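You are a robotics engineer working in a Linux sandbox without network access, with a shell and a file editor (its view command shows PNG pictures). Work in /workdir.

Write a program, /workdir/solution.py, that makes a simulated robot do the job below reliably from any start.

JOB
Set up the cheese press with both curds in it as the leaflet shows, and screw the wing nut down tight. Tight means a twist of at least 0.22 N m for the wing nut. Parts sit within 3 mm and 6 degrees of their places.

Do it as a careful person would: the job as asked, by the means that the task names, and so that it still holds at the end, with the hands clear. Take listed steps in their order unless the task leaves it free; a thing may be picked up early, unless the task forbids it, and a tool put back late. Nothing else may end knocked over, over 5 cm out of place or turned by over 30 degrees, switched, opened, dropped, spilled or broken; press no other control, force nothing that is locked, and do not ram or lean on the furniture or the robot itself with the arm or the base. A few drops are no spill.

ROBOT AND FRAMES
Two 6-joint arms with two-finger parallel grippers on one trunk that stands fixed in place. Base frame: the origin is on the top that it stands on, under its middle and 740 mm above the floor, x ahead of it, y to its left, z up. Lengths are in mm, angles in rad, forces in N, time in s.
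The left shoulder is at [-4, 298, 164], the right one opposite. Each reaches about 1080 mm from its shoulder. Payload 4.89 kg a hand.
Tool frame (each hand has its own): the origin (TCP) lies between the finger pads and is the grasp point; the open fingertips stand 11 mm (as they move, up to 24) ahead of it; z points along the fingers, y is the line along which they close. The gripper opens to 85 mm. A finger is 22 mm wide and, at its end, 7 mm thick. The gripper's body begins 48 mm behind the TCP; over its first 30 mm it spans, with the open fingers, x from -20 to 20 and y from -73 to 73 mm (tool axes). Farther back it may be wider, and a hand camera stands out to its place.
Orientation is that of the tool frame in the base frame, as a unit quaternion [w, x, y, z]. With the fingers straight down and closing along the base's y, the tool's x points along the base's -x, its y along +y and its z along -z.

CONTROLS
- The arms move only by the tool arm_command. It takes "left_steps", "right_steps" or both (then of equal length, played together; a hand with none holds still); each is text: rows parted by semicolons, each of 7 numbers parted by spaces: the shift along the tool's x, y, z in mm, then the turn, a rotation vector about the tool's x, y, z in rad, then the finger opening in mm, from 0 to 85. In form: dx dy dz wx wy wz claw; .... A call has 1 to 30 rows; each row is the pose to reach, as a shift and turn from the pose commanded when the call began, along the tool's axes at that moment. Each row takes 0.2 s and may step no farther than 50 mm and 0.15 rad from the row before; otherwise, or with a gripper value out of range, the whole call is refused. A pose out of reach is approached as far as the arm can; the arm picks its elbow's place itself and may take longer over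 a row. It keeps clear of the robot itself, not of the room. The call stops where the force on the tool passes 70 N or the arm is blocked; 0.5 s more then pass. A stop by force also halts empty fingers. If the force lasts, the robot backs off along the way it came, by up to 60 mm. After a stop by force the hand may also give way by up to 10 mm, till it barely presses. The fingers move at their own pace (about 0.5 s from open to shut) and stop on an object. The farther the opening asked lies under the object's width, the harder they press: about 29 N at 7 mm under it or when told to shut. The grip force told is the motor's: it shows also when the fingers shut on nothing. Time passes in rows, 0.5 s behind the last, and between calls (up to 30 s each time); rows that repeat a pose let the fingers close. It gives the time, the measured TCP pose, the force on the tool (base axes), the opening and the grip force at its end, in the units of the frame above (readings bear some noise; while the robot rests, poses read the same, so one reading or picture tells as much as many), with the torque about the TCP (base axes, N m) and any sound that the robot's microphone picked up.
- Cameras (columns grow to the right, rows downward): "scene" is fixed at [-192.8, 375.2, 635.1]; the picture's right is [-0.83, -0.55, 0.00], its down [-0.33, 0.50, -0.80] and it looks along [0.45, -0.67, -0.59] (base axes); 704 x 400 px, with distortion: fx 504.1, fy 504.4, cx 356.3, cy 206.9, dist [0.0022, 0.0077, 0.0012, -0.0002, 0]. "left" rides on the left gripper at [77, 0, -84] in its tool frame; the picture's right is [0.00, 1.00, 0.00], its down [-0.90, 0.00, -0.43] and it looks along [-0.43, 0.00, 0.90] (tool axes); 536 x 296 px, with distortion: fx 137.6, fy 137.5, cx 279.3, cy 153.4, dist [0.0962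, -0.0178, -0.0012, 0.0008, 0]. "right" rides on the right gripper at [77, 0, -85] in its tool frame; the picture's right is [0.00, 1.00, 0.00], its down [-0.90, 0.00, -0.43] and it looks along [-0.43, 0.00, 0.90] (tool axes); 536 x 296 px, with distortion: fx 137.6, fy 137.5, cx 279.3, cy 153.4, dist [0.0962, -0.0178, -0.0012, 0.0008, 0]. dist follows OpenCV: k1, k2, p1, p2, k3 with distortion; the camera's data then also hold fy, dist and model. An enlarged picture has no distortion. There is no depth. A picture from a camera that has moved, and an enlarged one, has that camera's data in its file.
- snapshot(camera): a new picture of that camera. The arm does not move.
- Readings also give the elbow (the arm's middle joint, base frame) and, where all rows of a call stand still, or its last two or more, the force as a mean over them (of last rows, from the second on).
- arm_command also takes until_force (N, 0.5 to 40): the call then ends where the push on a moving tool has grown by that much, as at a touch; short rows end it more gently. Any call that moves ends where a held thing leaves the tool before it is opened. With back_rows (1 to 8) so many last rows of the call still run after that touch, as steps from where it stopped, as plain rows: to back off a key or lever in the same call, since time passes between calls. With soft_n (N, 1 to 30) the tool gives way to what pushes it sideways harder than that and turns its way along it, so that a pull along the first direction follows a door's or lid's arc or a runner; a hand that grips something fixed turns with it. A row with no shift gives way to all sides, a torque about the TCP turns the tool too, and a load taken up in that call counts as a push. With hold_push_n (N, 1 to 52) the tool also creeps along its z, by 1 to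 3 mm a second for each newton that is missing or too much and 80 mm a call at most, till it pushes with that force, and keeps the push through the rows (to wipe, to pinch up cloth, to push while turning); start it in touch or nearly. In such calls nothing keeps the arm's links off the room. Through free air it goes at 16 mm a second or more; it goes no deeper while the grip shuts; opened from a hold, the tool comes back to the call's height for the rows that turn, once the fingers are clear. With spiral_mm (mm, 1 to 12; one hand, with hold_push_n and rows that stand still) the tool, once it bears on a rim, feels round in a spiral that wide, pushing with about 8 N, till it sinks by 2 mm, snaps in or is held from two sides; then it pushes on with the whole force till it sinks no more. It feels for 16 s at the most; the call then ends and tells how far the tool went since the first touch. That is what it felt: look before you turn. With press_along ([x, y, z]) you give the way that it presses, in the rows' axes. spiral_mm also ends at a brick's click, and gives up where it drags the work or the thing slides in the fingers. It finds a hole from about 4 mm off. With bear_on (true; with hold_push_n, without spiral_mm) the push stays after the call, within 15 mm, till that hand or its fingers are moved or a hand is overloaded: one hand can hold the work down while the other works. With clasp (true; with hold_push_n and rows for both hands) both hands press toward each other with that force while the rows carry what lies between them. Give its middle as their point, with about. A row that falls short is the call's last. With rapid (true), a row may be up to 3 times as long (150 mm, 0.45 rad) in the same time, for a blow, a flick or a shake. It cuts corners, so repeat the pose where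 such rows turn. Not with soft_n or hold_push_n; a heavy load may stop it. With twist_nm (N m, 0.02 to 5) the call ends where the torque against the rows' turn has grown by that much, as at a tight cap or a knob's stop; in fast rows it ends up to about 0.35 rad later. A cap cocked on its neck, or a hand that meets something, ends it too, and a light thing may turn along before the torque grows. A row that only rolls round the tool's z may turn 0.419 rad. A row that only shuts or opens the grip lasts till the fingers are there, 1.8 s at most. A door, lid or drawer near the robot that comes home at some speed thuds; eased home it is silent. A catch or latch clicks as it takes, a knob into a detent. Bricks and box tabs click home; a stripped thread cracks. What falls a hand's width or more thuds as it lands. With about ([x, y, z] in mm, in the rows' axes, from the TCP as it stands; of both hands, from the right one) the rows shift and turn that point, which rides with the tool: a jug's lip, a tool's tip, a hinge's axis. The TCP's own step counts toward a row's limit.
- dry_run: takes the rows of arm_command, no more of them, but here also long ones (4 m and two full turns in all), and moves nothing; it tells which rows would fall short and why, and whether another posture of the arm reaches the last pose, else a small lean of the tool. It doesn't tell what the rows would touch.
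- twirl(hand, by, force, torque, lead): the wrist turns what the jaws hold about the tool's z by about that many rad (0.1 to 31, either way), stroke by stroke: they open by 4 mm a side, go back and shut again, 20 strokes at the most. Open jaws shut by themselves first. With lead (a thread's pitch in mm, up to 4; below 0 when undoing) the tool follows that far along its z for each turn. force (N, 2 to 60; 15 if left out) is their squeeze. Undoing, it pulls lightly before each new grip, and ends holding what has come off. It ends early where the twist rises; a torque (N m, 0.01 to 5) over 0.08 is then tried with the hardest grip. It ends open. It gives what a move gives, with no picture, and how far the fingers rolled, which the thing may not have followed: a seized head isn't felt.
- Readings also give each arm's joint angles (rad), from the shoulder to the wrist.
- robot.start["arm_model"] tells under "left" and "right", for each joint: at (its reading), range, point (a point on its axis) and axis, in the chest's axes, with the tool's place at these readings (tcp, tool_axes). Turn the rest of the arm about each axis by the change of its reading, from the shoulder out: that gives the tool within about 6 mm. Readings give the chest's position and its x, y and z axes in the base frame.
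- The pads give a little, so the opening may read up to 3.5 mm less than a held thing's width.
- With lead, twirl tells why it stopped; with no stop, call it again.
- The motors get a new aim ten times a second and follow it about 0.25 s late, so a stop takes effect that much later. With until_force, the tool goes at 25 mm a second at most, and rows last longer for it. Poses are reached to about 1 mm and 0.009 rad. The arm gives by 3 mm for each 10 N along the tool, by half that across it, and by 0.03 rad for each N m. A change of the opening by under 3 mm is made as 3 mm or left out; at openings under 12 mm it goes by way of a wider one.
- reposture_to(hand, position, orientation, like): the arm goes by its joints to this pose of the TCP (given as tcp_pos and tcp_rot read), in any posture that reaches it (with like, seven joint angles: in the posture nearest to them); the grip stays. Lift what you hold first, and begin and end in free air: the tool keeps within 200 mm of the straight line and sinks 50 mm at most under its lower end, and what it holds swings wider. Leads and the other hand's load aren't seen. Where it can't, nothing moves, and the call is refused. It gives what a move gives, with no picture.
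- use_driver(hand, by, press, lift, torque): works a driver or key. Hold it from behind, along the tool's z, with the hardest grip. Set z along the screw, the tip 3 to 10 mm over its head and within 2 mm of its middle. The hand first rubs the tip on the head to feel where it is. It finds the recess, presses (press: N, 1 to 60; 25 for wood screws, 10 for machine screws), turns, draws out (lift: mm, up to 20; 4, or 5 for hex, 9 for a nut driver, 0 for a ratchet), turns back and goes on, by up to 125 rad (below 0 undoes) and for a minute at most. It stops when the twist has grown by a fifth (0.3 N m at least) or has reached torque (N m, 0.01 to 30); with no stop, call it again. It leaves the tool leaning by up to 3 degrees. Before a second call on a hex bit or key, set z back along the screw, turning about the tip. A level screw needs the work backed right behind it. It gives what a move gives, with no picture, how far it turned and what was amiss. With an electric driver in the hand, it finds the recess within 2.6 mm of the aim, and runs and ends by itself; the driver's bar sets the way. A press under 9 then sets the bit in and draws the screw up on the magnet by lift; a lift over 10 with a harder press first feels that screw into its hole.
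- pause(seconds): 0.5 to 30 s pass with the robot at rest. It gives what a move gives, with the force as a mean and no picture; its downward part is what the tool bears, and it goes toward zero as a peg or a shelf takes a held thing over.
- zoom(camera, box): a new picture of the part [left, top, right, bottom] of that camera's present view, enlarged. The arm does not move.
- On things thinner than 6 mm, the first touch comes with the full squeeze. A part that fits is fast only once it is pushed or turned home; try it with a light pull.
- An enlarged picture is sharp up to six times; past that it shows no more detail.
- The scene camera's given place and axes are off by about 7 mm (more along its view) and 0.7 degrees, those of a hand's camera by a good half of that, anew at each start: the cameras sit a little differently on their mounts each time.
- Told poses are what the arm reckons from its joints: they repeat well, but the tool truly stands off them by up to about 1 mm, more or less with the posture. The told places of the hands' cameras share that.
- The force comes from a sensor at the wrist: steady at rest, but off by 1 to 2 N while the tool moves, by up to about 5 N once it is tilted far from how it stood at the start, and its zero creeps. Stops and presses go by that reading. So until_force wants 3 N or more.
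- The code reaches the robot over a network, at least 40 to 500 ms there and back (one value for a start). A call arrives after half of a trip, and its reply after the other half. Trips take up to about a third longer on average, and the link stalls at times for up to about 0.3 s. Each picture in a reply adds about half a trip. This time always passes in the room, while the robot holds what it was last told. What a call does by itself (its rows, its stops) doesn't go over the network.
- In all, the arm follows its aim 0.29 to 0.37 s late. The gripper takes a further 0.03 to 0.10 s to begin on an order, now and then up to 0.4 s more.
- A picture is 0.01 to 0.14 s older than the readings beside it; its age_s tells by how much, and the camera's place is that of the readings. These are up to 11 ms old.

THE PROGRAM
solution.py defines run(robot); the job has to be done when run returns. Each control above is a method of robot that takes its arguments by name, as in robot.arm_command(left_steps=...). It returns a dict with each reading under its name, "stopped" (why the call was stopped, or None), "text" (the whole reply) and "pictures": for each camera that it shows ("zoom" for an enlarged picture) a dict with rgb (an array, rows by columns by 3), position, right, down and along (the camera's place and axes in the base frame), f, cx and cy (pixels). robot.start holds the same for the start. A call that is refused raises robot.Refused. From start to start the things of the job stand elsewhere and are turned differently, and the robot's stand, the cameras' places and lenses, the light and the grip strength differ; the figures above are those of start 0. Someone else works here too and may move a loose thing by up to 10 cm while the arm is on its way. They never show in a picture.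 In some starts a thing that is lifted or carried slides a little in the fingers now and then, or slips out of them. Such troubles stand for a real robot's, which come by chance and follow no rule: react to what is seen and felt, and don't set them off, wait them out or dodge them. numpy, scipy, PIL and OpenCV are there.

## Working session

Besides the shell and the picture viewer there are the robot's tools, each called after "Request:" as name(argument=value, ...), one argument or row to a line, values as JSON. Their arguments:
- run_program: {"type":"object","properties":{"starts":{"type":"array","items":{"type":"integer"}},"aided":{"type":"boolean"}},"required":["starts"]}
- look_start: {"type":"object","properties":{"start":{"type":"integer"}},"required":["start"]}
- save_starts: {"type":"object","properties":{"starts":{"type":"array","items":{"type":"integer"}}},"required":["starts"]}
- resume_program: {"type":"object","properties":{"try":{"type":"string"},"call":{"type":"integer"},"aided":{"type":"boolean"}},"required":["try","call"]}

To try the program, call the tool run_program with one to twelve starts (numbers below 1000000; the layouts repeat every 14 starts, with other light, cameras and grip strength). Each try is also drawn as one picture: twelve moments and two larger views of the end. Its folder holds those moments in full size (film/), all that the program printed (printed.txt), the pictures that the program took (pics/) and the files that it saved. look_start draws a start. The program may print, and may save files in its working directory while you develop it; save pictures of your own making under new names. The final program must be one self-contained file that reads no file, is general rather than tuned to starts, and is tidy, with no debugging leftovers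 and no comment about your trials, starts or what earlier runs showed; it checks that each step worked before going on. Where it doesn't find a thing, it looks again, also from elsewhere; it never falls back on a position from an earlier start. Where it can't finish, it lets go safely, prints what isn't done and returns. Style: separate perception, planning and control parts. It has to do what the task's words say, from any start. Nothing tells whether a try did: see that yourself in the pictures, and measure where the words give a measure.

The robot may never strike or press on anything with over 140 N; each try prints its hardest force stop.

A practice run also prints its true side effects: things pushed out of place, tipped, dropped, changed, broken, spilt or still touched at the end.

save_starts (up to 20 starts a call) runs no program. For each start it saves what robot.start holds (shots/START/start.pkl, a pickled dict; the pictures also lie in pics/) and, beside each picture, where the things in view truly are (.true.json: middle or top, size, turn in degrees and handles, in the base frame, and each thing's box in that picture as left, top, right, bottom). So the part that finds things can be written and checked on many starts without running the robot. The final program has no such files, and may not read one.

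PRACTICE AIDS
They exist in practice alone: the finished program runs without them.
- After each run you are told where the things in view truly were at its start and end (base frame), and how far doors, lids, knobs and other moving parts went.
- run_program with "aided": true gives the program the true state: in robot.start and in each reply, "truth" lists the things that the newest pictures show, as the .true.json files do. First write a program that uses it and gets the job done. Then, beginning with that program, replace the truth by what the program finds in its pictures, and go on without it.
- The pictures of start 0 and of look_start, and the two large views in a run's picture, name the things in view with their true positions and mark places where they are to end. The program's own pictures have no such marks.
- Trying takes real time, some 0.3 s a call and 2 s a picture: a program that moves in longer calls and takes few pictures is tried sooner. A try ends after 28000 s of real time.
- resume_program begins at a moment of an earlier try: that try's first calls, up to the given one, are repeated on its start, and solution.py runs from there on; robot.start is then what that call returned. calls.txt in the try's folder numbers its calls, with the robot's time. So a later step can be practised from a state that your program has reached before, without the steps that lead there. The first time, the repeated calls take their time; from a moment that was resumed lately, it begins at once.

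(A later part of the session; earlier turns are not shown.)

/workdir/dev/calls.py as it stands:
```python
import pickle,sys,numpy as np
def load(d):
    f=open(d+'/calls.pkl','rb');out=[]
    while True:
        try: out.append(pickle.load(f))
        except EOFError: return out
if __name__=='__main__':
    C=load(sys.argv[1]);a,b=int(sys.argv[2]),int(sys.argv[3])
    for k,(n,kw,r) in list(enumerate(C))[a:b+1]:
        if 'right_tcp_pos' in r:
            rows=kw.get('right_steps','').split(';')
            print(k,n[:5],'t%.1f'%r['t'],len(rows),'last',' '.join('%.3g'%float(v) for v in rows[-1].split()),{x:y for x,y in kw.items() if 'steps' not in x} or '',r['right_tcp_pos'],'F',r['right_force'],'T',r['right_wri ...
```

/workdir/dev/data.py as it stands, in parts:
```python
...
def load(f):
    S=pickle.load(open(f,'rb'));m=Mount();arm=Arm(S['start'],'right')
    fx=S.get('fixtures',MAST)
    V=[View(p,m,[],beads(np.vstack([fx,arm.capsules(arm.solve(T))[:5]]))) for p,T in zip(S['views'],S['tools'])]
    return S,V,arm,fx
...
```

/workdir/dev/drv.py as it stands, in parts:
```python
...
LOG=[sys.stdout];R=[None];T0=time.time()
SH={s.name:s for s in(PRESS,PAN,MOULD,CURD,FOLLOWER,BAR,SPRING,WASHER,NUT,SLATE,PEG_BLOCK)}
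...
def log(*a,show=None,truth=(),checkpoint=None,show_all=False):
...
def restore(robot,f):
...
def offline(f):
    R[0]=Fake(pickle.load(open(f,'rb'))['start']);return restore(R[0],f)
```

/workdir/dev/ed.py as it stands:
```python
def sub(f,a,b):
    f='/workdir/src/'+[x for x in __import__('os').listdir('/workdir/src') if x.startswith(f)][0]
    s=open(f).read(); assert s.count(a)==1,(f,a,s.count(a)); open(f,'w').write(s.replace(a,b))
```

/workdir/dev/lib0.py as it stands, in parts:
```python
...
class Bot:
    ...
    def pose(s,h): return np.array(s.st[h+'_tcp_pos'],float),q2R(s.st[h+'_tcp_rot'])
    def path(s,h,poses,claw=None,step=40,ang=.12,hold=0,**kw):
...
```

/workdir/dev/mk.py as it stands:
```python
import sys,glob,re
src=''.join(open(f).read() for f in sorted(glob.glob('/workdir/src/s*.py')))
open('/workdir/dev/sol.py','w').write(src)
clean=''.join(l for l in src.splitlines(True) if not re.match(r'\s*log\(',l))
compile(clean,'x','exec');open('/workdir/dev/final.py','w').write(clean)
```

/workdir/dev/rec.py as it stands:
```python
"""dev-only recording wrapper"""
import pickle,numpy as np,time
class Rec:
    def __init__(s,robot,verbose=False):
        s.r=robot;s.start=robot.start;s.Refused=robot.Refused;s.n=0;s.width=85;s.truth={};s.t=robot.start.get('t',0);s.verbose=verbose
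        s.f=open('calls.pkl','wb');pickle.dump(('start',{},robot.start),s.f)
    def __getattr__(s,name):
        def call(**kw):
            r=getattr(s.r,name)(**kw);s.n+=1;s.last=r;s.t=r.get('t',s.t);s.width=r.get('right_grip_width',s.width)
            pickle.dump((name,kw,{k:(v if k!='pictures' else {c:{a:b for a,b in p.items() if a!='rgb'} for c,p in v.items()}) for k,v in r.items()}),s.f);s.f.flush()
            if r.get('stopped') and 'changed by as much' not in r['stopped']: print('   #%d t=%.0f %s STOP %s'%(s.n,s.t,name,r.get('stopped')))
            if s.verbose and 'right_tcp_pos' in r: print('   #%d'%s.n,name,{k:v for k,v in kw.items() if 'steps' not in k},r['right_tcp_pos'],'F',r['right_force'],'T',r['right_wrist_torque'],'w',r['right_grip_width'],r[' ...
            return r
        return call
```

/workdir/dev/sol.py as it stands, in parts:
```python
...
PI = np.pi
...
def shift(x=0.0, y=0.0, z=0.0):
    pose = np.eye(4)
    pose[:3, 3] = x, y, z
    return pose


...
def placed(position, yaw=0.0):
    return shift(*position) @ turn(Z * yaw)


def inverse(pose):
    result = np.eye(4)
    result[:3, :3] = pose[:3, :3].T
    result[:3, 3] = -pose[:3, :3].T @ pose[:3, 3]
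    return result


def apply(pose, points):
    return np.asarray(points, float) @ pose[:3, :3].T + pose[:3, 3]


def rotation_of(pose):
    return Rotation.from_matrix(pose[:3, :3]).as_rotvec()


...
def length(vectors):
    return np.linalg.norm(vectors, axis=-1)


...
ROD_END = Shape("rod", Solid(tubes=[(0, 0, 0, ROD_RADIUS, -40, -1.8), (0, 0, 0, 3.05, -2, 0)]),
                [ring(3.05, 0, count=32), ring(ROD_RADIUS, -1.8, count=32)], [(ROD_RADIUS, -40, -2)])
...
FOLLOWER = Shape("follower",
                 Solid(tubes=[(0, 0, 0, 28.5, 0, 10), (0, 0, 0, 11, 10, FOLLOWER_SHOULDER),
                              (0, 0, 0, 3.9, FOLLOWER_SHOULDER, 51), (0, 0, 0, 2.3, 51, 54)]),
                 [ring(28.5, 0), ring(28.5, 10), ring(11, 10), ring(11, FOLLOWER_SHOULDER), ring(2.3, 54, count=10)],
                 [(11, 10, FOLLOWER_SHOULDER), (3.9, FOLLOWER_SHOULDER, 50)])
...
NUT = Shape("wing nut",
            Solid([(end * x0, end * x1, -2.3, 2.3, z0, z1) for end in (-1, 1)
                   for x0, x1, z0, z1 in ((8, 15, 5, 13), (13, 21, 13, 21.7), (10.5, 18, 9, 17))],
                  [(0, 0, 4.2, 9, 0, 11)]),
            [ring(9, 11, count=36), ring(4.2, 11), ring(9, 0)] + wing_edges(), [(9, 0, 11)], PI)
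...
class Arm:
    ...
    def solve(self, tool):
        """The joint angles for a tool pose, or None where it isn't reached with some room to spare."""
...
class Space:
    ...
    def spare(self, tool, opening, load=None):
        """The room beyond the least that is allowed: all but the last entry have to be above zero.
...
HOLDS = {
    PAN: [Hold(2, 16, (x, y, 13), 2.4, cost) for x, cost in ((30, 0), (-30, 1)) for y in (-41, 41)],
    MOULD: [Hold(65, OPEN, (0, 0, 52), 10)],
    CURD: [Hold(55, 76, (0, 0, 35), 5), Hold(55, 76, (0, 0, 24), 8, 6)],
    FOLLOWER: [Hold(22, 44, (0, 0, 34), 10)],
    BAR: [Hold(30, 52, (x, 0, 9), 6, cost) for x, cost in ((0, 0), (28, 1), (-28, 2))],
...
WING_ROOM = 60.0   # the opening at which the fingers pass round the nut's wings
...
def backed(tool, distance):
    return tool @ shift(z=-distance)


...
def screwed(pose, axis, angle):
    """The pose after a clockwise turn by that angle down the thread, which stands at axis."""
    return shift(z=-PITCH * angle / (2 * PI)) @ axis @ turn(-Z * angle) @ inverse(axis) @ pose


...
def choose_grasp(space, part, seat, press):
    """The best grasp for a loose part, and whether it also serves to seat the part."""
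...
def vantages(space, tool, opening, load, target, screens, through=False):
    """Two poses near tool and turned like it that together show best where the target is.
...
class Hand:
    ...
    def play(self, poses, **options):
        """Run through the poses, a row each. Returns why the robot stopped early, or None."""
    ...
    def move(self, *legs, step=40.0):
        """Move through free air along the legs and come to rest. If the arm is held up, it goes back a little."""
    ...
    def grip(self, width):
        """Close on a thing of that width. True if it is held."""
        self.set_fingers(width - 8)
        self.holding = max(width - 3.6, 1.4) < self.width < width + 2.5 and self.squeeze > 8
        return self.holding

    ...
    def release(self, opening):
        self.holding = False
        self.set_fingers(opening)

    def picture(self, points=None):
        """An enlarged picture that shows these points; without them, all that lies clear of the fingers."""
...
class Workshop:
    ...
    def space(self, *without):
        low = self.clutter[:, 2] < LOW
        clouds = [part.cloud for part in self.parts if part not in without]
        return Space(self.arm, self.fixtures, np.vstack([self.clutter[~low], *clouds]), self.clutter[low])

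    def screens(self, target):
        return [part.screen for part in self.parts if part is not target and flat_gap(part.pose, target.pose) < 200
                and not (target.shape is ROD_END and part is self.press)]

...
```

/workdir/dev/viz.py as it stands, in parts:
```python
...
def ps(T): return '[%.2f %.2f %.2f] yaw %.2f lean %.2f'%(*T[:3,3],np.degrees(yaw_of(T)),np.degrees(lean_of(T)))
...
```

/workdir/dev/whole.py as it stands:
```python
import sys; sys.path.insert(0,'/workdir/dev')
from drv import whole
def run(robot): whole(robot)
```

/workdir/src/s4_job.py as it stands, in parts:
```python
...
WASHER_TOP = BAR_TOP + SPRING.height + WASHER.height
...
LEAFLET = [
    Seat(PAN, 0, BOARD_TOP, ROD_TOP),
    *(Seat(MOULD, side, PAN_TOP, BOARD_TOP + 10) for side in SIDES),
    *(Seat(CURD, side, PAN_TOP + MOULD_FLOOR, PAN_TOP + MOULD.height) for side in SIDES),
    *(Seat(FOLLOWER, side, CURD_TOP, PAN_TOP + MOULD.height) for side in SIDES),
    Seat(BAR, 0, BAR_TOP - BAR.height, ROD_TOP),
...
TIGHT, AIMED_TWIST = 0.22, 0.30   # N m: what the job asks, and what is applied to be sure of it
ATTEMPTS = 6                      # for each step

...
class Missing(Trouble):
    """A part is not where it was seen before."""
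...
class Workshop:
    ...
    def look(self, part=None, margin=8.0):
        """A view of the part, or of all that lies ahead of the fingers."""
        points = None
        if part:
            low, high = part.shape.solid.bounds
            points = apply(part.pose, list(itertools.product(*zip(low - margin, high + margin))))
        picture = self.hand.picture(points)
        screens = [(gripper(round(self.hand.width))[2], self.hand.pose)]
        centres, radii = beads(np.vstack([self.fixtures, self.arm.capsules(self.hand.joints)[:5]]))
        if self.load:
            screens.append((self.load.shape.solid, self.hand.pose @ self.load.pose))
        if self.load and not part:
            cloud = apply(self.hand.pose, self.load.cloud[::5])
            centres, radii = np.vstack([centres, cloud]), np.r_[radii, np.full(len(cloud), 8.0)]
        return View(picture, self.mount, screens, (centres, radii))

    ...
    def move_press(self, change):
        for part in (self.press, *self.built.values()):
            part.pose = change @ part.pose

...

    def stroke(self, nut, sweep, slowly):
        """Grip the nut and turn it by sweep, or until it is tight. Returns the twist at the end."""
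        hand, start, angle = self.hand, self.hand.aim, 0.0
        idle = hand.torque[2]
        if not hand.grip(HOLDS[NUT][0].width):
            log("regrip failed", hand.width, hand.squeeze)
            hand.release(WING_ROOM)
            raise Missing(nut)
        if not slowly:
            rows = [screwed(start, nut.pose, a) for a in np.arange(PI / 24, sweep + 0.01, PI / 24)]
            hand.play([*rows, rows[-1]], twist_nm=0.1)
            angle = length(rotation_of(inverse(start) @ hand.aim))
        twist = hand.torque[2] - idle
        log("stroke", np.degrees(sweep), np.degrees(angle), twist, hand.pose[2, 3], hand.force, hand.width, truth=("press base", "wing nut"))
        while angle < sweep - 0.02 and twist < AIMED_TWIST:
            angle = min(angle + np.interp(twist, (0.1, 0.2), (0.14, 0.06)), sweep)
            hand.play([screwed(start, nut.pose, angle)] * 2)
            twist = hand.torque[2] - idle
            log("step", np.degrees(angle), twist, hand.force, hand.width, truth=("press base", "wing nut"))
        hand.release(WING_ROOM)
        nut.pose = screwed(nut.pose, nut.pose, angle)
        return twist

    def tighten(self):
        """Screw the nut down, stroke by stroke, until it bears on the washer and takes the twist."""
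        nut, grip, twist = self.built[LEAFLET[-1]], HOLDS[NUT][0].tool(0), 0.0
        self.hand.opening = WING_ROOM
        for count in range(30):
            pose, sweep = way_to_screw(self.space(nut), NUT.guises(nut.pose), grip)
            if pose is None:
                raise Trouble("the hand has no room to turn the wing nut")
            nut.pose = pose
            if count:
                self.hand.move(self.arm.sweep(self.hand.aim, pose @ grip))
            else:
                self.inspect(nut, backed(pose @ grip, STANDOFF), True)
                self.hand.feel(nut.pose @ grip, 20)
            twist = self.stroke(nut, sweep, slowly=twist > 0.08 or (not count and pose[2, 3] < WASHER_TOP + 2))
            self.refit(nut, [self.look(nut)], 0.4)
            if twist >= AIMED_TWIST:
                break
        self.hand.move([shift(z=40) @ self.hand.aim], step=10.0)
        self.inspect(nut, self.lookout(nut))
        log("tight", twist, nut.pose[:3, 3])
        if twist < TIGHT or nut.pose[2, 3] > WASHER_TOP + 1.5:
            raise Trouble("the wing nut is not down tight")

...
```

View /workdir/dev/a.png

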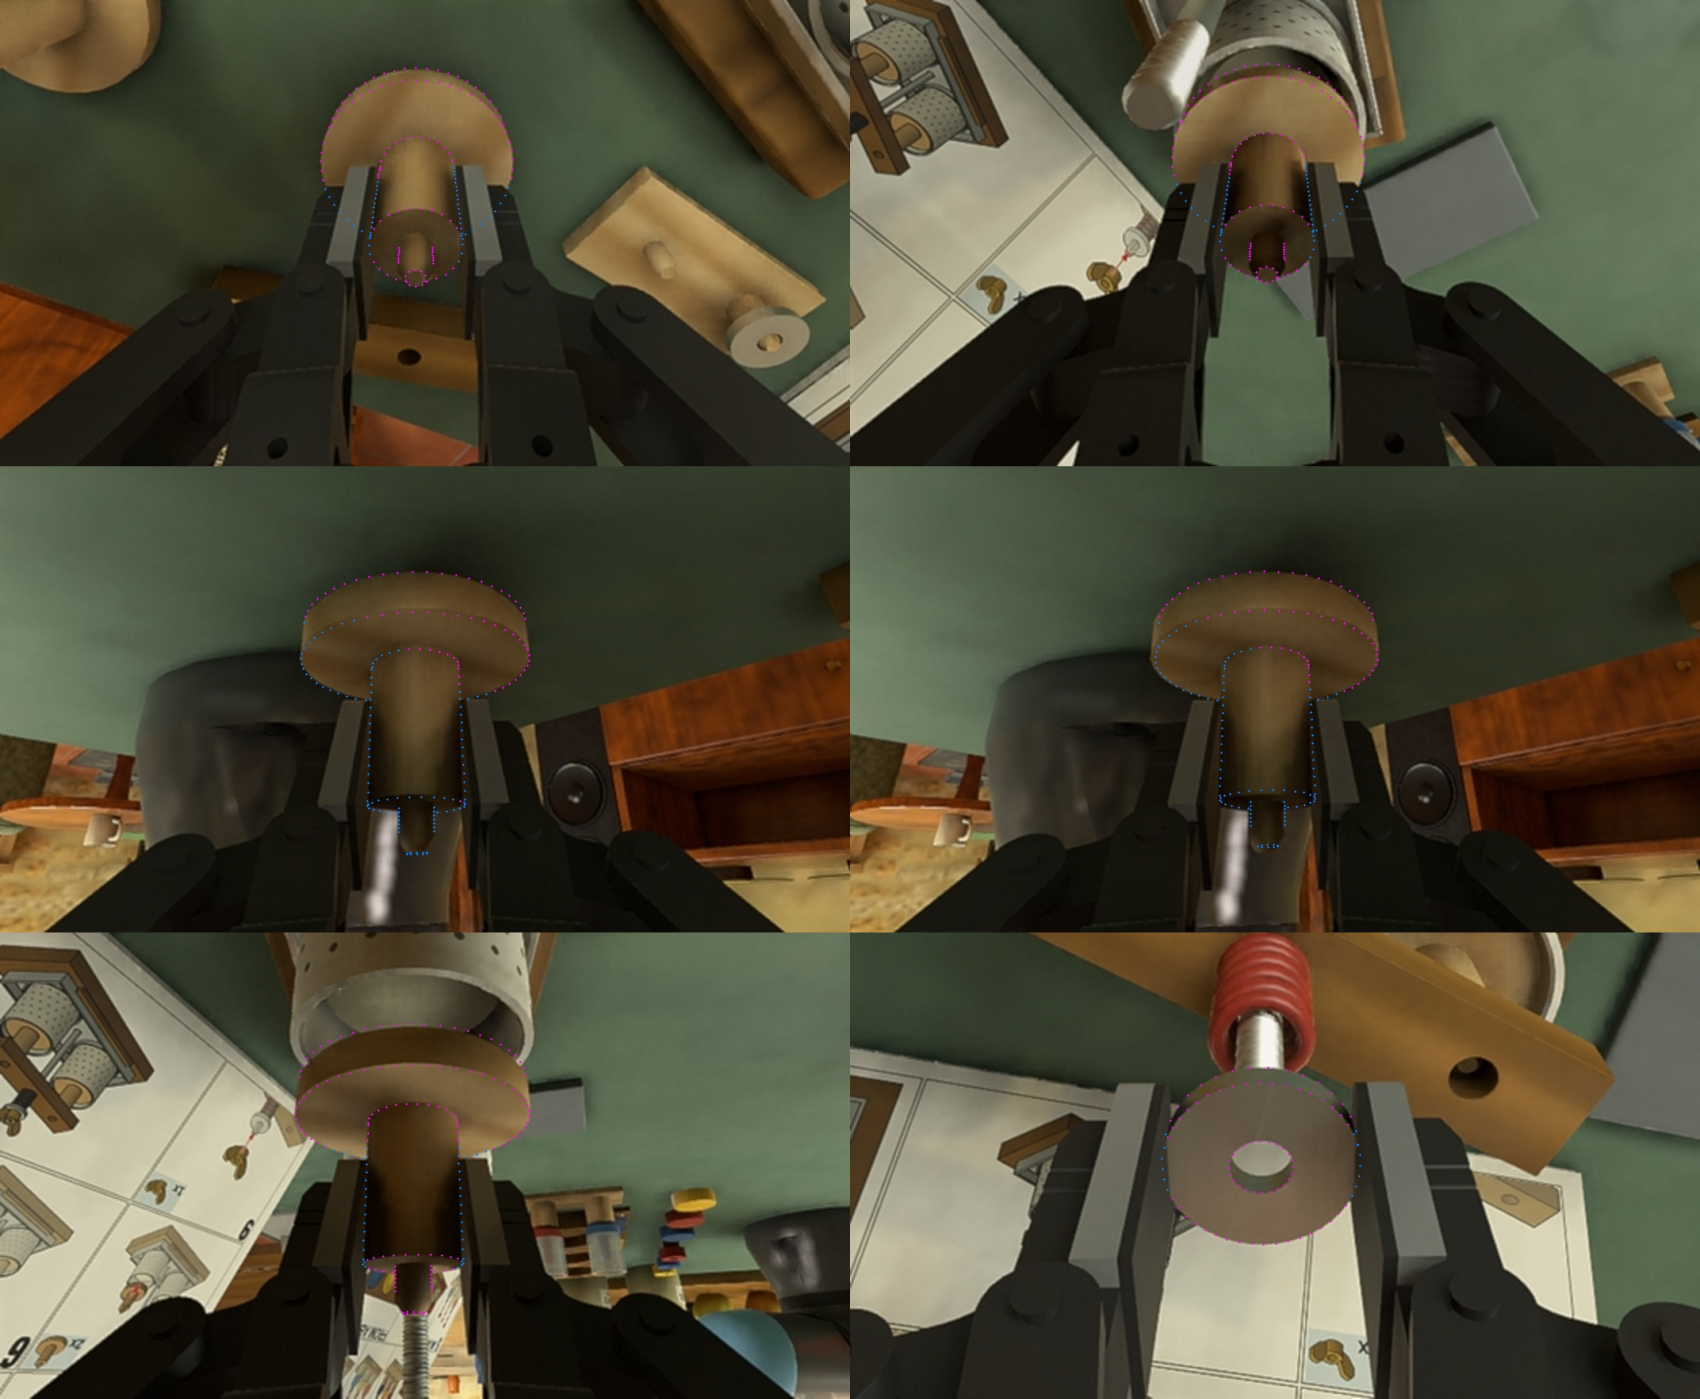

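```bash
cd /workdir && python3 - <<'EOF'
import sys; sys.path.insert(0,'dev')
from ed import sub
sub('s4','''        if self.load and not part:
            cloud = apply(self.hand.pose, self.load.cloud[::5])
            centres, radii = np.vstack([centres, cloud]), np.r_[radii, np.full(len(cloud), 8.0)]
''','''        if part:
            eye = np.array(picture["position"])
            nearer = length(centres - eye) - radii < length(part.middle - eye)
            centres, radii = centres[nearer], radii[nearer]
        elif self.load:
            cloud = apply(self.hand.pose, self.load.cloud[::5])
            centres, radii = np.vstack([centres, cloud]), np.r_[radii, np.full(len(cloud), 8.0)]
''')
s=open('src/s4_job.py').read()
a=s.index('    def stroke(');b=s.index('    def tighten(')
s=s[:a]+'''    def stroke(self, nut, sweep, before):
        """Grip the nut and turn it by sweep, or until it is tight.

        before is the twist that the nut has taken so far. Returns the twist that it has taken now.
        """
        hand, start, angle, sink = self.hand, self.hand.aim, 0.0, 0.0
        idle_twist, idle_push = hand.torque[2], hand.force[2]
        if not hand.grip(HOLDS[NUT][0].width):
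            log("regrip failed", hand.width, hand.squeeze)
            hand.release(WING_ROOM)
            raise Missing(nut)
        if before < RUNNING_TWIST:
            rows = [screwed(start, nut.pose, a) for a in np.arange(PI / 24, sweep + 0.01, PI / 24)]
            hand.play([*rows, rows[-1]], twist_nm=RUNNING_TWIST)
            angle = length(rotation_of(inverse(start) @ hand.aim))
        twists = [0.0, hand.torque[2] - idle_twist]
        log("stroke", np.degrees(sweep), np.degrees(angle), twists[-1], hand.pose[2, 3], hand.force, hand.width, truth=("press base", "wing nut"))
        while angle < sweep - 0.02 and twists[-1] < AIMED_TWIST:
            angle = min(angle + np.interp(max(before, *twists[-2:]), (0.1, 0.2), (0.12, 0.04)), sweep)
            sink = np.clip(sink + np.clip(0.08 * (BEARING + idle_push - hand.force[2]), -0.8, 0.8), 0, 4)
            hand.play([shift(z=-sink) @ screwed(start, nut.pose, angle)] * 2)
            twists.append(hand.torque[2] - idle_twist)
            log("step", np.degrees(angle), twists[-1], sink, hand.pose[2, 3], hand.force, hand.width, truth=("press base", "wing nut"))
        if sink:
            hand.play([screwed(start, nut.pose, angle - 0.05)] * 2)
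        hand.release(WING_ROOM)
        nut.pose = screwed(nut.pose, nut.pose, angle)
        return max(twists[-2:])

'''+s[b:]
open('src/s4_job.py','w').write(s)
sub('s4','''twist = self.stroke(nut, sweep, slowly=twist > 0.08 or (not count and pose[2, 3] < WASHER_TOP + 2))''','''twist = self.stroke(nut, sweep, TIGHT if not count and pose[2, 3] < WASHER_TOP + 2 else twist)''')
sub('s4','''ATTEMPTS = 6                      # for each step''','''RUNNING_TWIST = 0.1               # N m: more than a free nut takes
BEARING = 12.0                    # N: the push that keeps the press from turning along
ATTEMPTS = 6                      # for each step''')
EOF
python3 dev/mk.py; cat > solution.py <<'EOF'
import sys; sys.path.insert(0,'/workdir/dev')
from drv import *
import drv,calls
def run(robot):
    LOG[0]=open('log.txt','w')
    R[0]=Rec(robot);w=restore(R[0],'/workdir/runs/022_start2/state_339_built.pkl')
    w.hand.aim=w.hand.pose;w.hand.opening=60
    w.hand.move([shift(z=50)@w.hand.aim],step=10.)
    w.built[LEAFLET[-1]].pose=placed([384,-188.5,167.3],np.radians(-74))
    w.move_press(shift(-2.5,-.5,0))
    w.built[LEAFLET[-1]].pose=placed([384,-188.5,169],np.radians(-74))
    w.tighten()
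EOF
sed -n 400,412p runs/022_start2/calls.txt | cut -c1-100
```

```text
400 971.3 s arm_command
401 973.3 s arm_command
402 973.7 s zoom
403 980.0 s arm_command
404 981.6 s arm_command
405 983.6 s arm_command
406 993.6 s arm_command
407 995.1 s arm_command
408 995.5 s zoom
409 1001.8 s arm_command
410 1003.4 s arm_command
411 1005.4 s arm_command
412 1014.6 s arm_command
```

Request:
resume_program(
  try="022_start2",
  call=408,
  aided=true,
)

```text
start 2: the program ran to its end; ended at 1131 s after 74 calls; force stops 0; side effects: none; picture: runs/023_start2/film.png
truly, at the start (base frame, mm): press base middle [387.0, -189.0, 90.0], turned -106.0 degrees; whey pan middle [127.0, -206.0, 8.0], turned 69.0 degrees; cheese mould middle [139.0, 99.0, 31.0], turned -142.0 degrees; curd middle [360.0, 90.0, 21.0], turned -12.0 degrees; cheese mould middle [251.0, 35.0, 31.0], turned 47.0 degrees; curd middle [509.0, 93.0, 21.0], turned -140.0 degrees; follower middle [293.0, -358.0, 27.0], turned -90.0 degrees; crossbar middle [337.0, -443.0, 8.0], turned 15.0 degrees; spring middle [467.0, -418.0, 15.0], turned 7.0 degrees; washer middle [444.0, -361.0, 22.0], turned -96.0 degrees; wing nut middle [227.0, -263.0, 11.0], turned 86.0 degrees; airlock middle [423.0, 215.0, 43.0], turned -90.0 degrees; airlock middle [368.0, 215.0, 43.0], turned -90.0 degrees; airlock middle [313.0, 215.0, 43.0], turned -90.0 degrees; cheese pressing frame leaflet middle [604.0, -239.0, 133.0], turned -89.0 degrees; curd slate middle [398.0, -7.0, 4.0], turned -90.0 degrees
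truly, at the end (base frame, mm): press base middle [383.0, -188.0, 90.0], turned -107.0 degrees; whey pan middle [383.0, -189.0, 32.0], turned 72.0 degrees; cheese mould middle [366.0, -239.0, 58.0], turned 65.0 degrees; curd middle [398.0, -138.0, 51.0], turned -15.0 degrees; follower middle [366.0, -239.0, 99.0], turned -49.0 degrees; cheese mould middle [398.0, -139.0, 59.0], turned 30.0 degrees; curd middle [366.0, -240.0, 51.0], turned 111.0 degrees; follower middle [399.0, -139.0, 99.0], turned 28.0 degrees; crossbar middle [383.0, -188.0, 124.0], turned 72.0 degrees; spring middle [383.0, -189.0, 147.0], turned 16.0 degrees; washer middle [382.0, -188.0, 164.0], turned -71.0 degrees; wing nut middle [383.0, -188.0, 177.0], turned -43.0 degrees; curd slate middle [398.0, -7.0, 4.0], turned -90.0 degrees; peg block middle [418.0, -358.0, 13.0], turned -6.0 degrees; cheese pressing frame leaflet middle [604.0, -239.0, 133.0], turned -89.0 degrees; airlock middle [313.0, 215.0, 43.0], turned -90.0 degrees
   #15 t=1041 arm_command STOP stopped in row 10 (right hand): the torque grew by the amount asked; the commanded pose is now the measured one
[#74] tight 0.31 [ 383.19 -187.46  165.76]
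```

```bash
cd /workdir/runs && cut -c1-150 023_start2/log.txt
```

```text
[#6] refit wing nut 2 [-0.    0.65 -2.23] -0.29 0.00 0.66
[#9] stroke 180.00 180.00 -0.05 193.50 [-1.8  1.4 -0.1] 16.90 (90.0, -107.0) (177.0, 125.0)
[#11] refit wing nut 1 [-0.56  0.06 -0.16] 19.20 0.00 0.61
[#15] stroke 180.00 60.66 -0.12 192.80 [ 0.2 -0.7 -0.5] 16.60 (90.0, -107.0) (177.0, 87.0)
[#16] step 67.53 0.08 0.80 192.80 [ 0.8 -0.7 -0.2] 16.60 (90.0, -107.0) (177.0, 81.0)
[#17] step 74.41 0.11 1.60 193.00 [ 0.1 -0.8  2.5] 16.60 (90.0, -107.0) (177.0, 74.0)
[#18] step 80.82 0.12 2.34 192.90 [-0.7 -1.2  4.3] 16.60 (90.0, -107.0) (177.0, 67.0)
[#19] step 86.78 0.10 2.93 192.90 [-1.2 -0.9  7.6] 16.90 (90.0, -107.0) (177.0, 62.0)
[#20] step 92.74 0.13 3.26 192.90 [-1.5 -1.7  7. ] 16.90 (90.0, -107.0) (177.0, 56.0)
[#21] step 98.24 0.14 3.63 192.90 [-1.4 -1.3  7. ] 16.90 (90.0, -107.0) (177.0, 51.0)
[#22] step 103.28 0.13 4.00 192.80 [-2.5 -1.5 10.2] 16.90 (90.0, -107.0) (177.0, 46.0)
[#23] step 108.33 0.13 4.00 192.70 [-2.3 -0.9 10. ] 16.90 (90.0, -107.0) (177.0, 41.0)
[#24] step 113.83 0.16 4.00 192.70 [-1.8 -1.2  7.9] 16.90 (90.0, -107.0) (177.0, 36.0)
[#25] step 117.95 0.15 4.00 192.60 [-2.1 -1.4  7.2] 16.90 (90.0, -107.0) (177.0, 32.0)
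[#26] step 122.08 0.17 4.00 192.60 [ 0.8 -3.8  7. ] 16.90 (90.0, -107.0) (177.0, 28.0)
[#27] step 125.74 0.18 4.00 192.60 [ 0.1 -3.7  6.8] 16.90 (90.0, -107.0) (177.0, 24.0)
[#28] step 128.95 0.15 4.00 192.60 [ 1.1 -3.2  6.7] 16.90 (90.0, -107.0) (177.0, 21.0)
[#29] step 132.16 0.17 4.00 192.50 [ 0.4 -3.8  6.3] 16.90 (90.0, -107.0) (177.0, 18.0)
[#30] step 135.83 0.15 4.00 192.50 [ 0.8 -3.9  7.4] 16.90 (90.0, -107.0) (177.0, 15.0)
[#31] step 139.49 0.20 4.00 192.50 [ 0.3 -3.7  7. ] 16.90 (90.0, -107.0) (177.0, 11.0)
[#32] step 141.79 0.21 4.00 192.50 [ 0.6 -3.6  6.6] 16.90 (90.0, -107.0) (177.0, 9.0)
[#33] step 144.08 0.18 4.00 192.50 [ 1.2 -2.9  6.8] 16.90 (90.0, -107.0) (177.0, 6.0)
[#34] step 146.37 0.18 4.00 192.50 [ 0.7 -3.2  6.3] 16.90 (90.0, -107.0) (177.0, 4.0)
[#35] step 149.58 0.22 4.00 192.30 [ 1.7 -4.   6.5] 16.90 (90.0, -107.0) (177.0, 1.0)
[#36] step 151.87 0.22 4.00 192.30 [ 0.7 -3.9  7.5] 16.90 (90.0, -107.0) (177.0, -1.0)
[#37] step 154.16 0.23 4.00 192.30 [ 0.4 -3.6  7. ] 16.90 (90.0, -107.0) (177.0, -3.0)
[#38] step 156.45 0.22 4.00 192.30 [ 0.8 -3.6  7.2] 16.90 (90.0, -107.0) (177.0, -5.0)
[#39] step 158.75 0.20 4.00 192.30 [ 0.3 -3.7  7. ] 16.90 (90.0, -107.0) (177.0, -8.0)
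[#40] step 161.04 0.20 4.00 192.30 [ 0.6 -3.5  6.6] 16.90 (90.0, -107.0) (177.0, -10.0)
[#41] step 163.33 0.23 4.00 192.20 [ 0.6 -3.7  6.8] 16.90 (90.0, -107.0) (177.0, -12.0)
[#42] step 165.62 0.24 4.00 192.20 [-2.1 -1.7  7.2] 16.90 (90.0, -107.0) (177.0, -14.0)
[#43] step 167.91 0.23 4.00 192.20 [ 0.2 -3.7  7.6] 16.90 (90.0, -107.0) (177.0, -17.0)
[#44] step 170.20 0.20 4.00 192.20 [ 0.3 -3.9  7.4] 16.90 (90.0, -107.0) (177.0, -19.0)
[#45] step 172.50 0.25 4.00 192.20 [ 1.  -4.2  7. ] 16.90 (90.0, -107.0) (177.0, -21.0)
[#46] step 174.79 0.24 4.00 192.20 [-1.4 -1.4  7.9] 16.90 (90.0, -107.0) (177.0, -23.0)
[#47] step 177.08 0.20 4.00 192.20 [-0.9 -1.   7.4] 16.90 (90.0, -107.0) (177.0, -26.0)
[#48] step 179.37 0.21 4.00 192.20 [-1.8 -1.   7.1] 16.90 (90.0, -107.0) (177.0, -28.0)
[#51] refit wing nut 1 [-0.02  0.29 -0.12] 12.58 0.00 0.38
[#54] stroke 180.00 0.00 -0.03 192.90 [-0.8 -2.1  0.1] 17.60 (90.0, -107.0) (177.0, -28.0)
[#55] step 2.29 -0.10 0.80 192.90 [ 0.3  0.  -0.1] 17.30 (90.0, -107.0) (177.0, -28.0)
[#56] step 4.58 -0.07 1.60 192.80 [ 0.5 -1.4  2.8] 16.90 (90.0, -107.0) (177.0, -27.0)
[#57] step 6.88 0.02 2.29 192.70 [-2.7 -3.4  5.5] 16.90 (90.0, -107.0) (177.0, -27.0)
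[#58] step 9.17 0.14 2.76 192.60 [-3.3 -3.4  5.4] 16.90 (90.0, -107.0) (177.0, -28.0)
[#59] step 11.46 0.18 3.24 192.50 [-1.4 -1.1  7.4] 16.90 (90.0, -107.0) (177.0, -28.0)
[#60] step 13.75 0.19 3.56 192.50 [-3.4 -4.1  8.3] 16.90 (90.0, -107.0) (177.0, -30.0)
[#61] step 16.04 0.22 3.81 192.50 [-1.5 -6.1  7.9] 16.90 (90.0, -107.0) (177.0, -31.0)
[#62] step 18.33 0.22 4.00 192.50 [-1.3 -1.4  8. ] 16.90 (90.0, -107.0) (177.0, -33.0)
[#63] step 20.63 0.26 4.00 192.50 [-1.6 -1.6  7.9] 16.90 (90.0, -107.0) (177.0, -36.0)
[#64] step 22.92 0.23 4.00 192.50 [-1.5 -1.4  7.9] 16.90 (90.0, -107.0) (177.0, -38.0)
[#65] step 25.21 0.29 4.00 192.50 [-3.8 -4.3  8.2] 16.90 (90.0, -107.0) (177.0, -40.0)
[#66] step 27.50 0.31 4.00 192.50 [-0.9 -1.4  8.3] 16.90 (90.0, -107.0) (177.0, -43.0)
[#69] refit wing nut 1 [-0.31  0.22  0.29] 12.54 0.00 0.39
[#74] refit wing nut 2 [ 0.09 -0.18  0.32] 14.42 0.00 0.65
[#74] tight 0.31 [ 383.19 -187.46  165.76]
```

```bash
cd /workdir && python3 - <<'EOF'
import sys; sys.path.insert(0,'dev')
from ed import sub
sub('s4','''        while angle < sweep - 0.02 and twists[-1] < AIMED_TWIST:
            angle = min(angle + np.interp(max(before, *twists[-2:]), (0.1, 0.2), (0.12, 0.04)), sweep)
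            sink = np.clip(sink + np.clip(0.08 * (BEARING + idle_push - hand.force[2]), -0.8, 0.8), 0, 4)
''','''        while angle < sweep - 0.02 and np.mean(twists[-2:]) < AIMED_TWIST and twists[-1] < 1.2 * AIMED_TWIST:
            angle = min(angle + np.interp(max(before, *twists[-2:]), (0.12, 0.2, 0.26), (0.12, 0.06, 0.03)), sweep)
            sink = np.clip(sink + np.clip(0.15 * (BEARING + idle_push - hand.force[2]), -1.2, 1.2), 0, 6)
''')
EOF
python3 dev/mk.py; cp dev/whole.py solution.py
```

```text
(no output)
```

Request:
run_program(
  starts=[0,1],
  aided=true,
)

```text
start 0: the program ran to its end; ended at 716 s after 345 calls; force stops 0; side effects: none; picture: runs/024_start0/film.png
truly, at the start (base frame, mm): press base middle [389.0, -191.0, 90.0], turned -82.0 degrees; whey pan middle [248.0, -187.0, 8.0], turned 84.0 degrees; cheese mould middle [420.0, 93.0, 31.0], turned -56.0 degrees; curd middle [269.0, -15.0, 21.0], turned 11.0 degrees; follower middle [161.0, -344.0, 27.0], turned 130.0 degrees; cheese mould middle [152.0, 32.0, 31.0], turned -52.0 degrees; curd middle [553.0, 82.0, 21.0], turned 159.0 degrees; follower middle [326.0, -357.0, 27.0], turned -87.0 degrees; crossbar middle [279.0, -443.0, 8.0], turned 18.0 degrees; spring middle [229.0, -327.0, 15.0], turned -24.0 degrees; washer middle [457.0, -353.0, 22.0], turned -89.0 degrees; wing nut middle [141.0, -262.0, 11.0], turned -98.0 degrees; cheese pressing frame leaflet middle [606.0, -251.0, 133.0], turned -89.0 degrees; curd slate middle [398.0, -7.0, 4.0], turned -90.0 degrees; airlock middle [423.0, 215.0, 43.0], turned -90.0 degrees; airlock middle [368.0, 215.0, 43.0], turned -90.0 degrees
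truly, at the end (base frame, mm): press base middle [389.0, -191.0, 90.0], turned -82.0 degrees; whey pan middle [388.0, -191.0, 32.0], turned 98.0 degrees; cheese mould middle [382.0, -139.0, 59.0], turned -34.0 degrees; follower middle [161.0, -344.0, 27.0], turned 130.0 degrees; cheese mould middle [396.0, -243.0, 59.0], turned -164.0 degrees; curd middle [397.0, -245.0, 52.0], turned -151.0 degrees; follower middle [381.0, -139.0, 100.0], turned 72.0 degrees; crossbar middle [279.0, -443.0, 8.0], turned 18.0 degrees; spring middle [229.0, -327.0, 15.0], turned -24.0 degrees; washer middle [457.0, -353.0, 22.0], turned -89.0 degrees; wing nut middle [141.0, -262.0, 11.0], turned -98.0 degrees; peg block middle [431.0, -353.0, 13.0], turned 1.0 degrees
Trouble: there is no free way for the arm.
[#194] trouble
Trouble: there is no free way for the arm.
[#224] trouble
Trouble: there is no free way for the arm.
[#254] trouble
Trouble: there is no free way for the arm.
[#284] trouble
Trouble: there is no free way for the arm.
[#314] trouble
Trouble: there is no free way for the arm.
[#344] trouble
Stopped: too many attempts went wrong. Not done: putting the follower on, putting the crossbar on, putting the spring on, putting the washer on, putting the wing nut on, tightening the wing nut.

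start 1: the program ran to its end; ended at 996 s after 456 calls; force stops 0; side effects: none; picture: runs/024_start1/film.png
truly, at the start (base frame, mm): press base middle [392.0, -194.0, 90.0], turned 65.0 degrees; whey pan middle [236.0, -195.0, 8.0], turned -91.0 degrees; cheese mould middle [79.0, -113.0, 31.0], turned -143.0 degrees; curd middle [196.0, 92.0, 21.0], turned 166.0 degrees; follower middle [121.0, -269.0, 27.0], turned 126.0 degrees; cheese mould middle [335.0, 123.0, 31.0], turned 151.0 degrees; curd middle [454.0, 77.0, 25.0], turned 157.0 degrees; follower middle [226.0, -449.0, 27.0], turned 84.0 degrees; crossbar middle [375.0, -444.0, 8.0], turned 164.0 degrees; spring middle [240.0, -329.0, 15.0], turned -162.0 degrees; washer middle [455.0, -365.0, 22.0], turned -89.0 degrees; wing nut middle [239.0, -375.0, 11.0], turned -7.0 degrees; airlock middle [423.0, 215.0, 43.0], turned -90.0 degrees; curd slate middle [407.0, 3.0, 4.0], turned -77.0 degrees; airlock middle [368.0, 215.0, 43.0], turned -90.0 degrees; cheese pressing frame leaflet middle [612.0, -225.0, 133.0], turned -89.0 degrees
truly, at the end (base frame, mm): press base middle [392.0, -194.0, 90.0], turned 64.0 degrees; whey pan middle [391.0, -195.0, 32.0], turned -116.0 degrees; cheese mould middle [370.0, -242.0, 59.0], turned 41.0 degrees; curd middle [370.0, -243.0, 51.0], turned 6.0 degrees; follower middle [414.0, -146.0, 100.0], turned 86.0 degrees; cheese mould middle [414.0, -147.0, 59.0], turned 125.0 degrees; curd middle [415.0, -145.0, 52.0], turned 85.0 degrees; follower middle [371.0, -242.0, 99.0], turned 14.0 degrees; crossbar middle [393.0, -194.0, 124.0], turned -114.0 degrees; spring middle [393.0, -194.0, 147.0], turned -172.0 degrees;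 washer middle [392.0, -194.0, 164.0], turned -9.0 degrees; wing nut middle [392.0, -194.0, 177.0], turned 28.0 degrees; cheese pressing frame leaflet middle [612.0, -225.0, 133.0], turned -89.0 degrees; peg block middle [429.0, -366.0, 13.0], turned 1.0 degrees; curd slate middle [407.0, 3.0, 4.0], turned -77.0 degrees
[#300] aside [ 240. -200.    0.]
   #400 t=916 arm_command STOP stopped in row 24 (right hand): the torque grew by the amount asked; the commanded pose is now the measured one
   #408 t=931 arm_command STOP stopped in row 3 (right hand): the torque grew by the amount asked; the commanded pose is now the measured one
[#455] tight 0.33 [ 391.08 -194.54  164.97]
The press is set up and the wing nut is tight.
```

Request:
run_program(
  starts=[10],
  aided=true,
)

```text
start 10: the program ran to its end; ended at 982 s after 449 calls; force stops 0; side effects: none; picture: runs/025_start10/film.png
truly, at the start (base frame, mm): press base middle [411.0, -253.0, 90.0], turned -102.0 degrees; whey pan middle [245.0, -231.0, 8.0], turned -99.0 degrees; cheese mould middle [130.0, 14.0, 31.0], turned 164.0 degrees; curd middle [238.0, -82.0, 21.0], turned -178.0 degrees; follower middle [135.0, -257.0, 27.0], turned -28.0 degrees; cheese mould middle [309.0, 73.0, 31.0], turned -27.0 degrees; curd middle [574.0, -2.0, 21.0], turned -53.0 degrees; follower middle [189.0, -409.0, 27.0], turned 131.0 degrees; crossbar middle [354.0, -516.0, 8.0], turned -2.0 degrees; spring middle [321.0, -469.0, 9.0], turned 156.0 degrees; washer middle [393.0, -423.0, 22.0], turned -92.0 degrees; wing nut middle [152.0, -514.0, 11.0], turned 144.0 degrees; curd slate middle [398.0, -57.0, 4.0], turned -90.0 degrees; airlock middle [423.0, 165.0, 43.0], turned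 -90.0 degrees; airlock middle [368.0, 165.0, 43.0], turned -90.0 degrees; airlock middle [313.0, 165.0, 43.0], turned -90.0 degrees
truly, at the end (base frame, mm): press base middle [411.0, -253.0, 90.0], turned -102.0 degrees; whey pan middle [410.0, -254.0, 32.0], turned 78.0 degrees; cheese mould middle [398.0, -305.0, 59.0], turned 95.0 degrees; curd middle [421.0, -200.0, 52.0], turned -177.0 degrees; follower middle [135.0, -257.0, 27.0], turned -28.0 degrees; cheese mould middle [421.0, -202.0, 59.0], turned -24.0 degrees; curd middle [396.0, -304.0, 52.0], turned 24.0 degrees; follower middle [189.0, -409.0, 27.0], turned 131.0 degrees; crossbar middle [354.0, -516.0, 8.0], turned -2.0 degrees; spring middle [321.0, -469.0, 9.0], turned 156.0 degrees; washer middle [393.0, -423.0, 22.0], turned -92.0 degrees; wing nut middle [152.0, -514.0, 11.0], turned 144.0 degrees; cheese pressing frame leaflet middle [612.0, -287.0, 133.0], turned -90.0 degrees; peg block middle [367.0, -422.0, 13.0], turned -2.0 degrees; curd slate middle [398.0, -57.0, 4.0], turned -90.0 degrees
Trouble: there is no free way for the arm.
[#103] trouble
Trouble: there is no free way for the arm.
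[#104] trouble
Trouble: there is no free way for the arm.
[#105] trouble
   #156 t=375 arm_command STOP stopped in row 2 (right hand): the held thing left the tool; the commanded pose is now the measured one
   #157 t=376 arm_command STOP stopped in row 3 (right hand): the held thing left the tool; the commanded pose is now the measured one
   #183 t=426 arm_command STOP stopped in row 2 (right hand): the held thing left the tool; the commanded pose is now the measured one
Trouble: the curd is not home.
[#202] trouble
[#250] no grip False [1.05 0.06 0.68] 64.00 39.70
Trouble: the curd is not where it was.
[#252] trouble
[#299] no grip False [1.29 0.4  0.66] 64.50 40.10
Trouble: the curd is not where it was.
[#301] trouble
[#348] no grip False [0.81 0.96 0.8 ] 64.50 39.80
Trouble: the curd is not where it was.
[#350] trouble
[#397] no grip False [0.94 0.26 0.57] 64.00 39.50
Trouble: the curd is not where it was.
[#399] trouble
[#446] no grip False [1.22 0.8  0.43] 64.50 39.80
Trouble: the curd is not where it was.
[#448] trouble
Stopped: too many attempts went wrong. Not done: putting the curd on, putting the follower on, putting the follower on, putting the crossbar on, putting the spring on, putting the washer on, putting the wing nut on, tightening the wing nut.
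```

```bash
cd /workdir/runs; for d in 024_* 025_*; do echo $d; stat -c %y $d/solution.py $d/log.txt; grep real= $d/log.txt | tail -1; done
```

```text
024_start0
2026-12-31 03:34:02.070503871 +0000
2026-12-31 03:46:59.860125606 +0000
   t=712 real=774
024_start1
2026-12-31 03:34:01.842633808 +0000
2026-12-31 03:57:20.449767239 +0000
   t=690 real=787
025_start10
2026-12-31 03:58:27.462036030 +0000
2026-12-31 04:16:36.108200525 +0000
   t=978 real=1085
```

```bash
cd /workdir/dev && cat > err.py <<'EOF'
import sys,calls,re,os
from drv import *
TN={'rod':'press base'}
def entries(runs):
    for d in runs:
        C=calls.load(d)
        for f in sorted(glob.glob(d+'/v*.pkl')):
            n=int(os.path.basename(f)[1:4]);kind,name,pose,mount,views=pickle.load(open(f,'rb'))
            T=[t for k in (n,n-1) for t in C[k][2].get('truth') or [] if t['name']==TN.get(name,name)]
            shape=SH.get(name,ROD_END);mid=apply(pose,Z*shape.height/2) if name!='rod' else pose[:3,3]-90*Z
            if not T: continue
            t=min(T,key=lambda t:length(mid-t['centre']))
            yield d,n,kind,name,pose,mount,views,mid,np.array(t['centre']),shape
if __name__=='__main__':
    E={}
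    for d,n,kind,name,pose,mount,views,mid,c,shape in entries(sys.argv[1:]):
        tool=views[-1][1][0]
        if abs(tool[2,2])<.99 or length(mid-c)>6 or (kind=='refit' and len(views)<2): continue
        on=kind=='refit' and c[2]>31.5 and name!='rod'
        E.setdefault((name,kind+('-seated' if on else '')),[]).append((mid-c)@tool[:3,:3])
    for k,v in sorted(E.items()): v=np.array(v);print('%-14s %-13s n=%2d'%(*k,len(v)),'mean',v.mean(0),'sd',v.std(0))
EOF
python3 err.py ../runs/02[0245]_*
```

```text
cheese mould   load          n=22 mean [0.56 0.4  0.09] sd [0.59 0.6  0.49]
cheese mould   refit         n=11 mean [0.03 0.55 0.2 ] sd [0.46 0.48 0.38]
cheese mould   refit-seated  n=22 mean [0.36 0.31 0.31] sd [0.63 0.67 0.41]
crossbar       load          n= 4 mean [-0.05  0.54  0.83] sd [0.48 0.47 0.5 ]
crossbar       refit         n= 2 mean [0.44 0.74 0.68] sd [0.27 0.36 0.48]
crossbar       refit-seated  n= 2 mean [-0.75  0.53  0.74] sd [0.76 0.14 0.53]
curd           load          n=15 mean [ 1.43  0.38 -0.38] sd [0.69 0.52 0.54]
curd           refit         n= 7 mean [0.5  0.62 0.6 ] sd [0.46 0.58 0.35]
curd           refit-seated  n=18 mean [ 1.27 -0.32  0.1 ] sd [1.1  1.01 0.49]
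follower       load          n= 6 mean [-0.23  0.36  0.96] sd [0.44 0.5  0.51]
follower       refit         n= 3 mean [ 0.39 -0.13  0.6 ] sd [0.2  0.43 0.41]
follower       refit-seated  n= 3 mean [-0.07  0.55  0.82] sd [0.79 0.45 0.36]
rod            refit         n=17 mean [-0.01  0.53  0.64] sd [0.39 0.45 0.34]
spring         load          n= 2 mean [-0.07  0.65  0.51] sd [0.03 0.05 0.38]
spring         refit         n= 1 mean [0.07 1.05 0.4 ] sd [0. 0. 0.]
spring         refit-seated  n= 1 mean [0.22 1.16 0.56] sd [0. 0. 0.]
washer         load          n= 8 mean [0.47 0.38 0.81] sd [0.26 0.43 0.53]
washer         refit         n= 3 mean [ 0.54 -0.06  1.11] sd [0.37 0.6  0.21]
washer         refit-seated  n= 3 mean [0.48 0.48 0.88] sd [0.33 0.19 0.38]
whey pan       load          n=14 mean [-0.41  0.49  1.61] sd [0.76 0.71 0.83]
whey pan       refit         n= 7 mean [0.22 0.92 1.01] sd [0.6  0.24 0.35]
whey pan       refit-seated  n=18 mean [-0.05  0.23  0.93] sd [0.92 0.56 0.42]
wing nut       load          n= 6 mean [-0.05  0.31  1.21] sd [0.65 0.43 0.51]
wing nut       refit         n= 3 mean [0.42 0.62 1.13] sd [0.24 0.65 0.35]
wing nut       refit-seated  n= 9 mean [-0.05  0.19  0.86] sd [0.56 0.51 0.37]
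```

```bash
cd /workdir/dev && grep -v "find \|stock" ../runs/024_start0/log.txt | grep -A6 "#19[0-4]\]" | cut -c1-150 | tail -9;  grep -v "find \|stock" ../runs/025_start10/log.txt | grep  "#9[0-9]\]\|#10[0-9]\]" | cut -c1-150; cat > w1.py <<'EOF'
from drv import *
import calls
w=offline('../runs/024_start0/state_194_trouble.pkl')
print('aim',ps(w.hand.aim),w.load)
part=[p for p in w.loose if p.shape is FOLLOWER][0]
g,d=choose_grasp(w.space(part),part,LEAFLET[6],w.press.pose)
tool=backed(g.part@g.tool,45);print(ps(tool),g.cost,d,tool[:3,2])
sp=w.space()
for p in vantages(sp,tool,44,None,part,w.screens(part),True):
    print(ps(p),sp.spare(p,44),w.arm.solve(p))
    for z in range(int(p[2,3]),430,60): print(z,sp.spare(shift(z=z-p[2,3])@p,44))
w=offline('../runs/025_start10/state_103_trouble.pkl');sp=w.space()
p=w.hand.aim
print('aim',ps(w.hand.aim),w.load,w.hand.opening,w.arm.solve(p))
for z in range(int(p[2,3]),430,40): print(z,sp.spare(shift(z=z-p[2,3])@p,w.hand.opening,w.load))
EOF
python3 w1.py
```

```text
   t=382 real=411
[#192] grasp follower Hold(width=22, opening=44, point=(0, 0, 34), bite=10, cost=0.0) 37.24 2.39 True
[#194] trouble
   t=394 real=424
   t=438 real=476
[#223] grasp follower Hold(width=22, opening=44, point=(0, 0, 34), bite=10, cost=0.0) 37.24 2.39 True
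[#224] trouble
   t=458 real=493
   t=501 real=543
[#94] refit cheese mould 2 [-0.6   1.1   0.07] 0.00 0.27 0.63
[#94] confirm [-0.47  1.04  0.07] True
[#94] built cheese mould
[#94] grasp cheese mould Hold(width=65, opening=85.0, point=(0, 0, 52), bite=10, cost=0.0) 14.32 1.24 True
[#98] refit cheese mould 2 [ 0.75 -0.22  0.53] 0.00 0.00 0.66
[#103] load cheese mould [1.41 0.48 0.43] [-0.    0.77 -0.  ] 0.68 0.68
[#103] trouble
[#104] trouble
[#105] trouble
aim [186.17 -318.68 81.59] yaw 45.00 lean 142.76 None
[186.26 -318.57 81.54] yaw 45.00 lean 142.76 2.3927595116773754 True [-0.43 -0.43 -0.8 ]
[108.48 -290.29 81.54] yaw 45.00 lean 142.76 [ 29.2   25.5   57.4   87.     8.48 151.39  30.    30.  ] [ 0.49 -0.38  2.56  1.56  1.75  2.9 ]
81 [ 29.2   25.5   56.85  87.     8.65 151.27  30.    30.  ]
141 [ 29.2   25.5  116.85  87.    -1.45 171.03  30.    30.  ]
201 [ 29.2   25.5  176.85  87.    20.66 183.96  30.    30.  ]
261 [ 29.2   25.5  236.85  87.    63.05 183.96  30.    30.  ]
321 [ 29.2   25.5  296.85  87.    94.38 183.96  30.    30.  ]
381 [ 29.2   25.5  356.85  87.   121.44 183.96  30.    30.  ]
[186.26 -318.57 81.54] yaw 45.00 lean 142.76 [ 27.64  25.5   57.4   74.55  36.64 174.35  30.    30.  ] [ 0.28 -0.27  2.51  1.66  1.87  2.73]
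81 [ 27.26  25.5   56.85  74.16  36.84 174.35  30.    30.  ]
141 [ 29.2   25.5  116.85  87.    28.51 174.35  30.    30.  ]
201 [ 29.2   25.5  176.85  87.    47.97 174.35  30.    30.  ]
261 [ 29.2   25.5  236.85  87.    85.57 174.35  30.    30.  ]
321 [ 29.2   25.5  296.85  87.   113.48 174.35  30.    30.  ]
381 [ 29.2   25.5  356.85  87.   137.61 174.35  30.    30.  ]
aim [131.86 13.95 75.76] yaw -165.00 lean 165.68 Part(shape=<sol.Shape object at 0x7fc5e8ba1e00>, pose=array([[ -0.97,  -0.  ,   0.23, -11.09],
       [ -0.  ,   1.  ,   0.  ,  -0.2 ],
       [ -0.23,   0.  ,  -0.97,  58.71],
       [  0.  ,   0.  ,   0.  ,   1.  ]])) 57.0 [1.   0.13 2.16 2.1  1.4  0.72]
75 [ 29.2   25.5   52.81  87.   193.14  21.78  14.91  30.  ]
115 [ 29.2   25.5   92.81  87.   204.13  33.86   3.84  30.  ]
155 [ 29.2   25.5  132.81  87.   215.88  42.43   3.91  30.  ]
195 [ 29.2   25.5  172.81  87.   227.66  51.03  15.57  30.  ]
235 [ 29.2   25.5  212.81  87.   238.68  59.65  30.    30.  ]
275 [ 29.2   25.5  252.81  87.   248.16  68.28  30.    30.  ]
315 [ 29.2   25.5  292.81  87.   255.26  76.92  30.    30.  ]
355 [ 29.2   25.5  332.81  87.   259.06  85.57  30.    30.  ]
395 [ 29.2   25.5  372.81  87.   259.62  94.23  30.    30.  ]
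```

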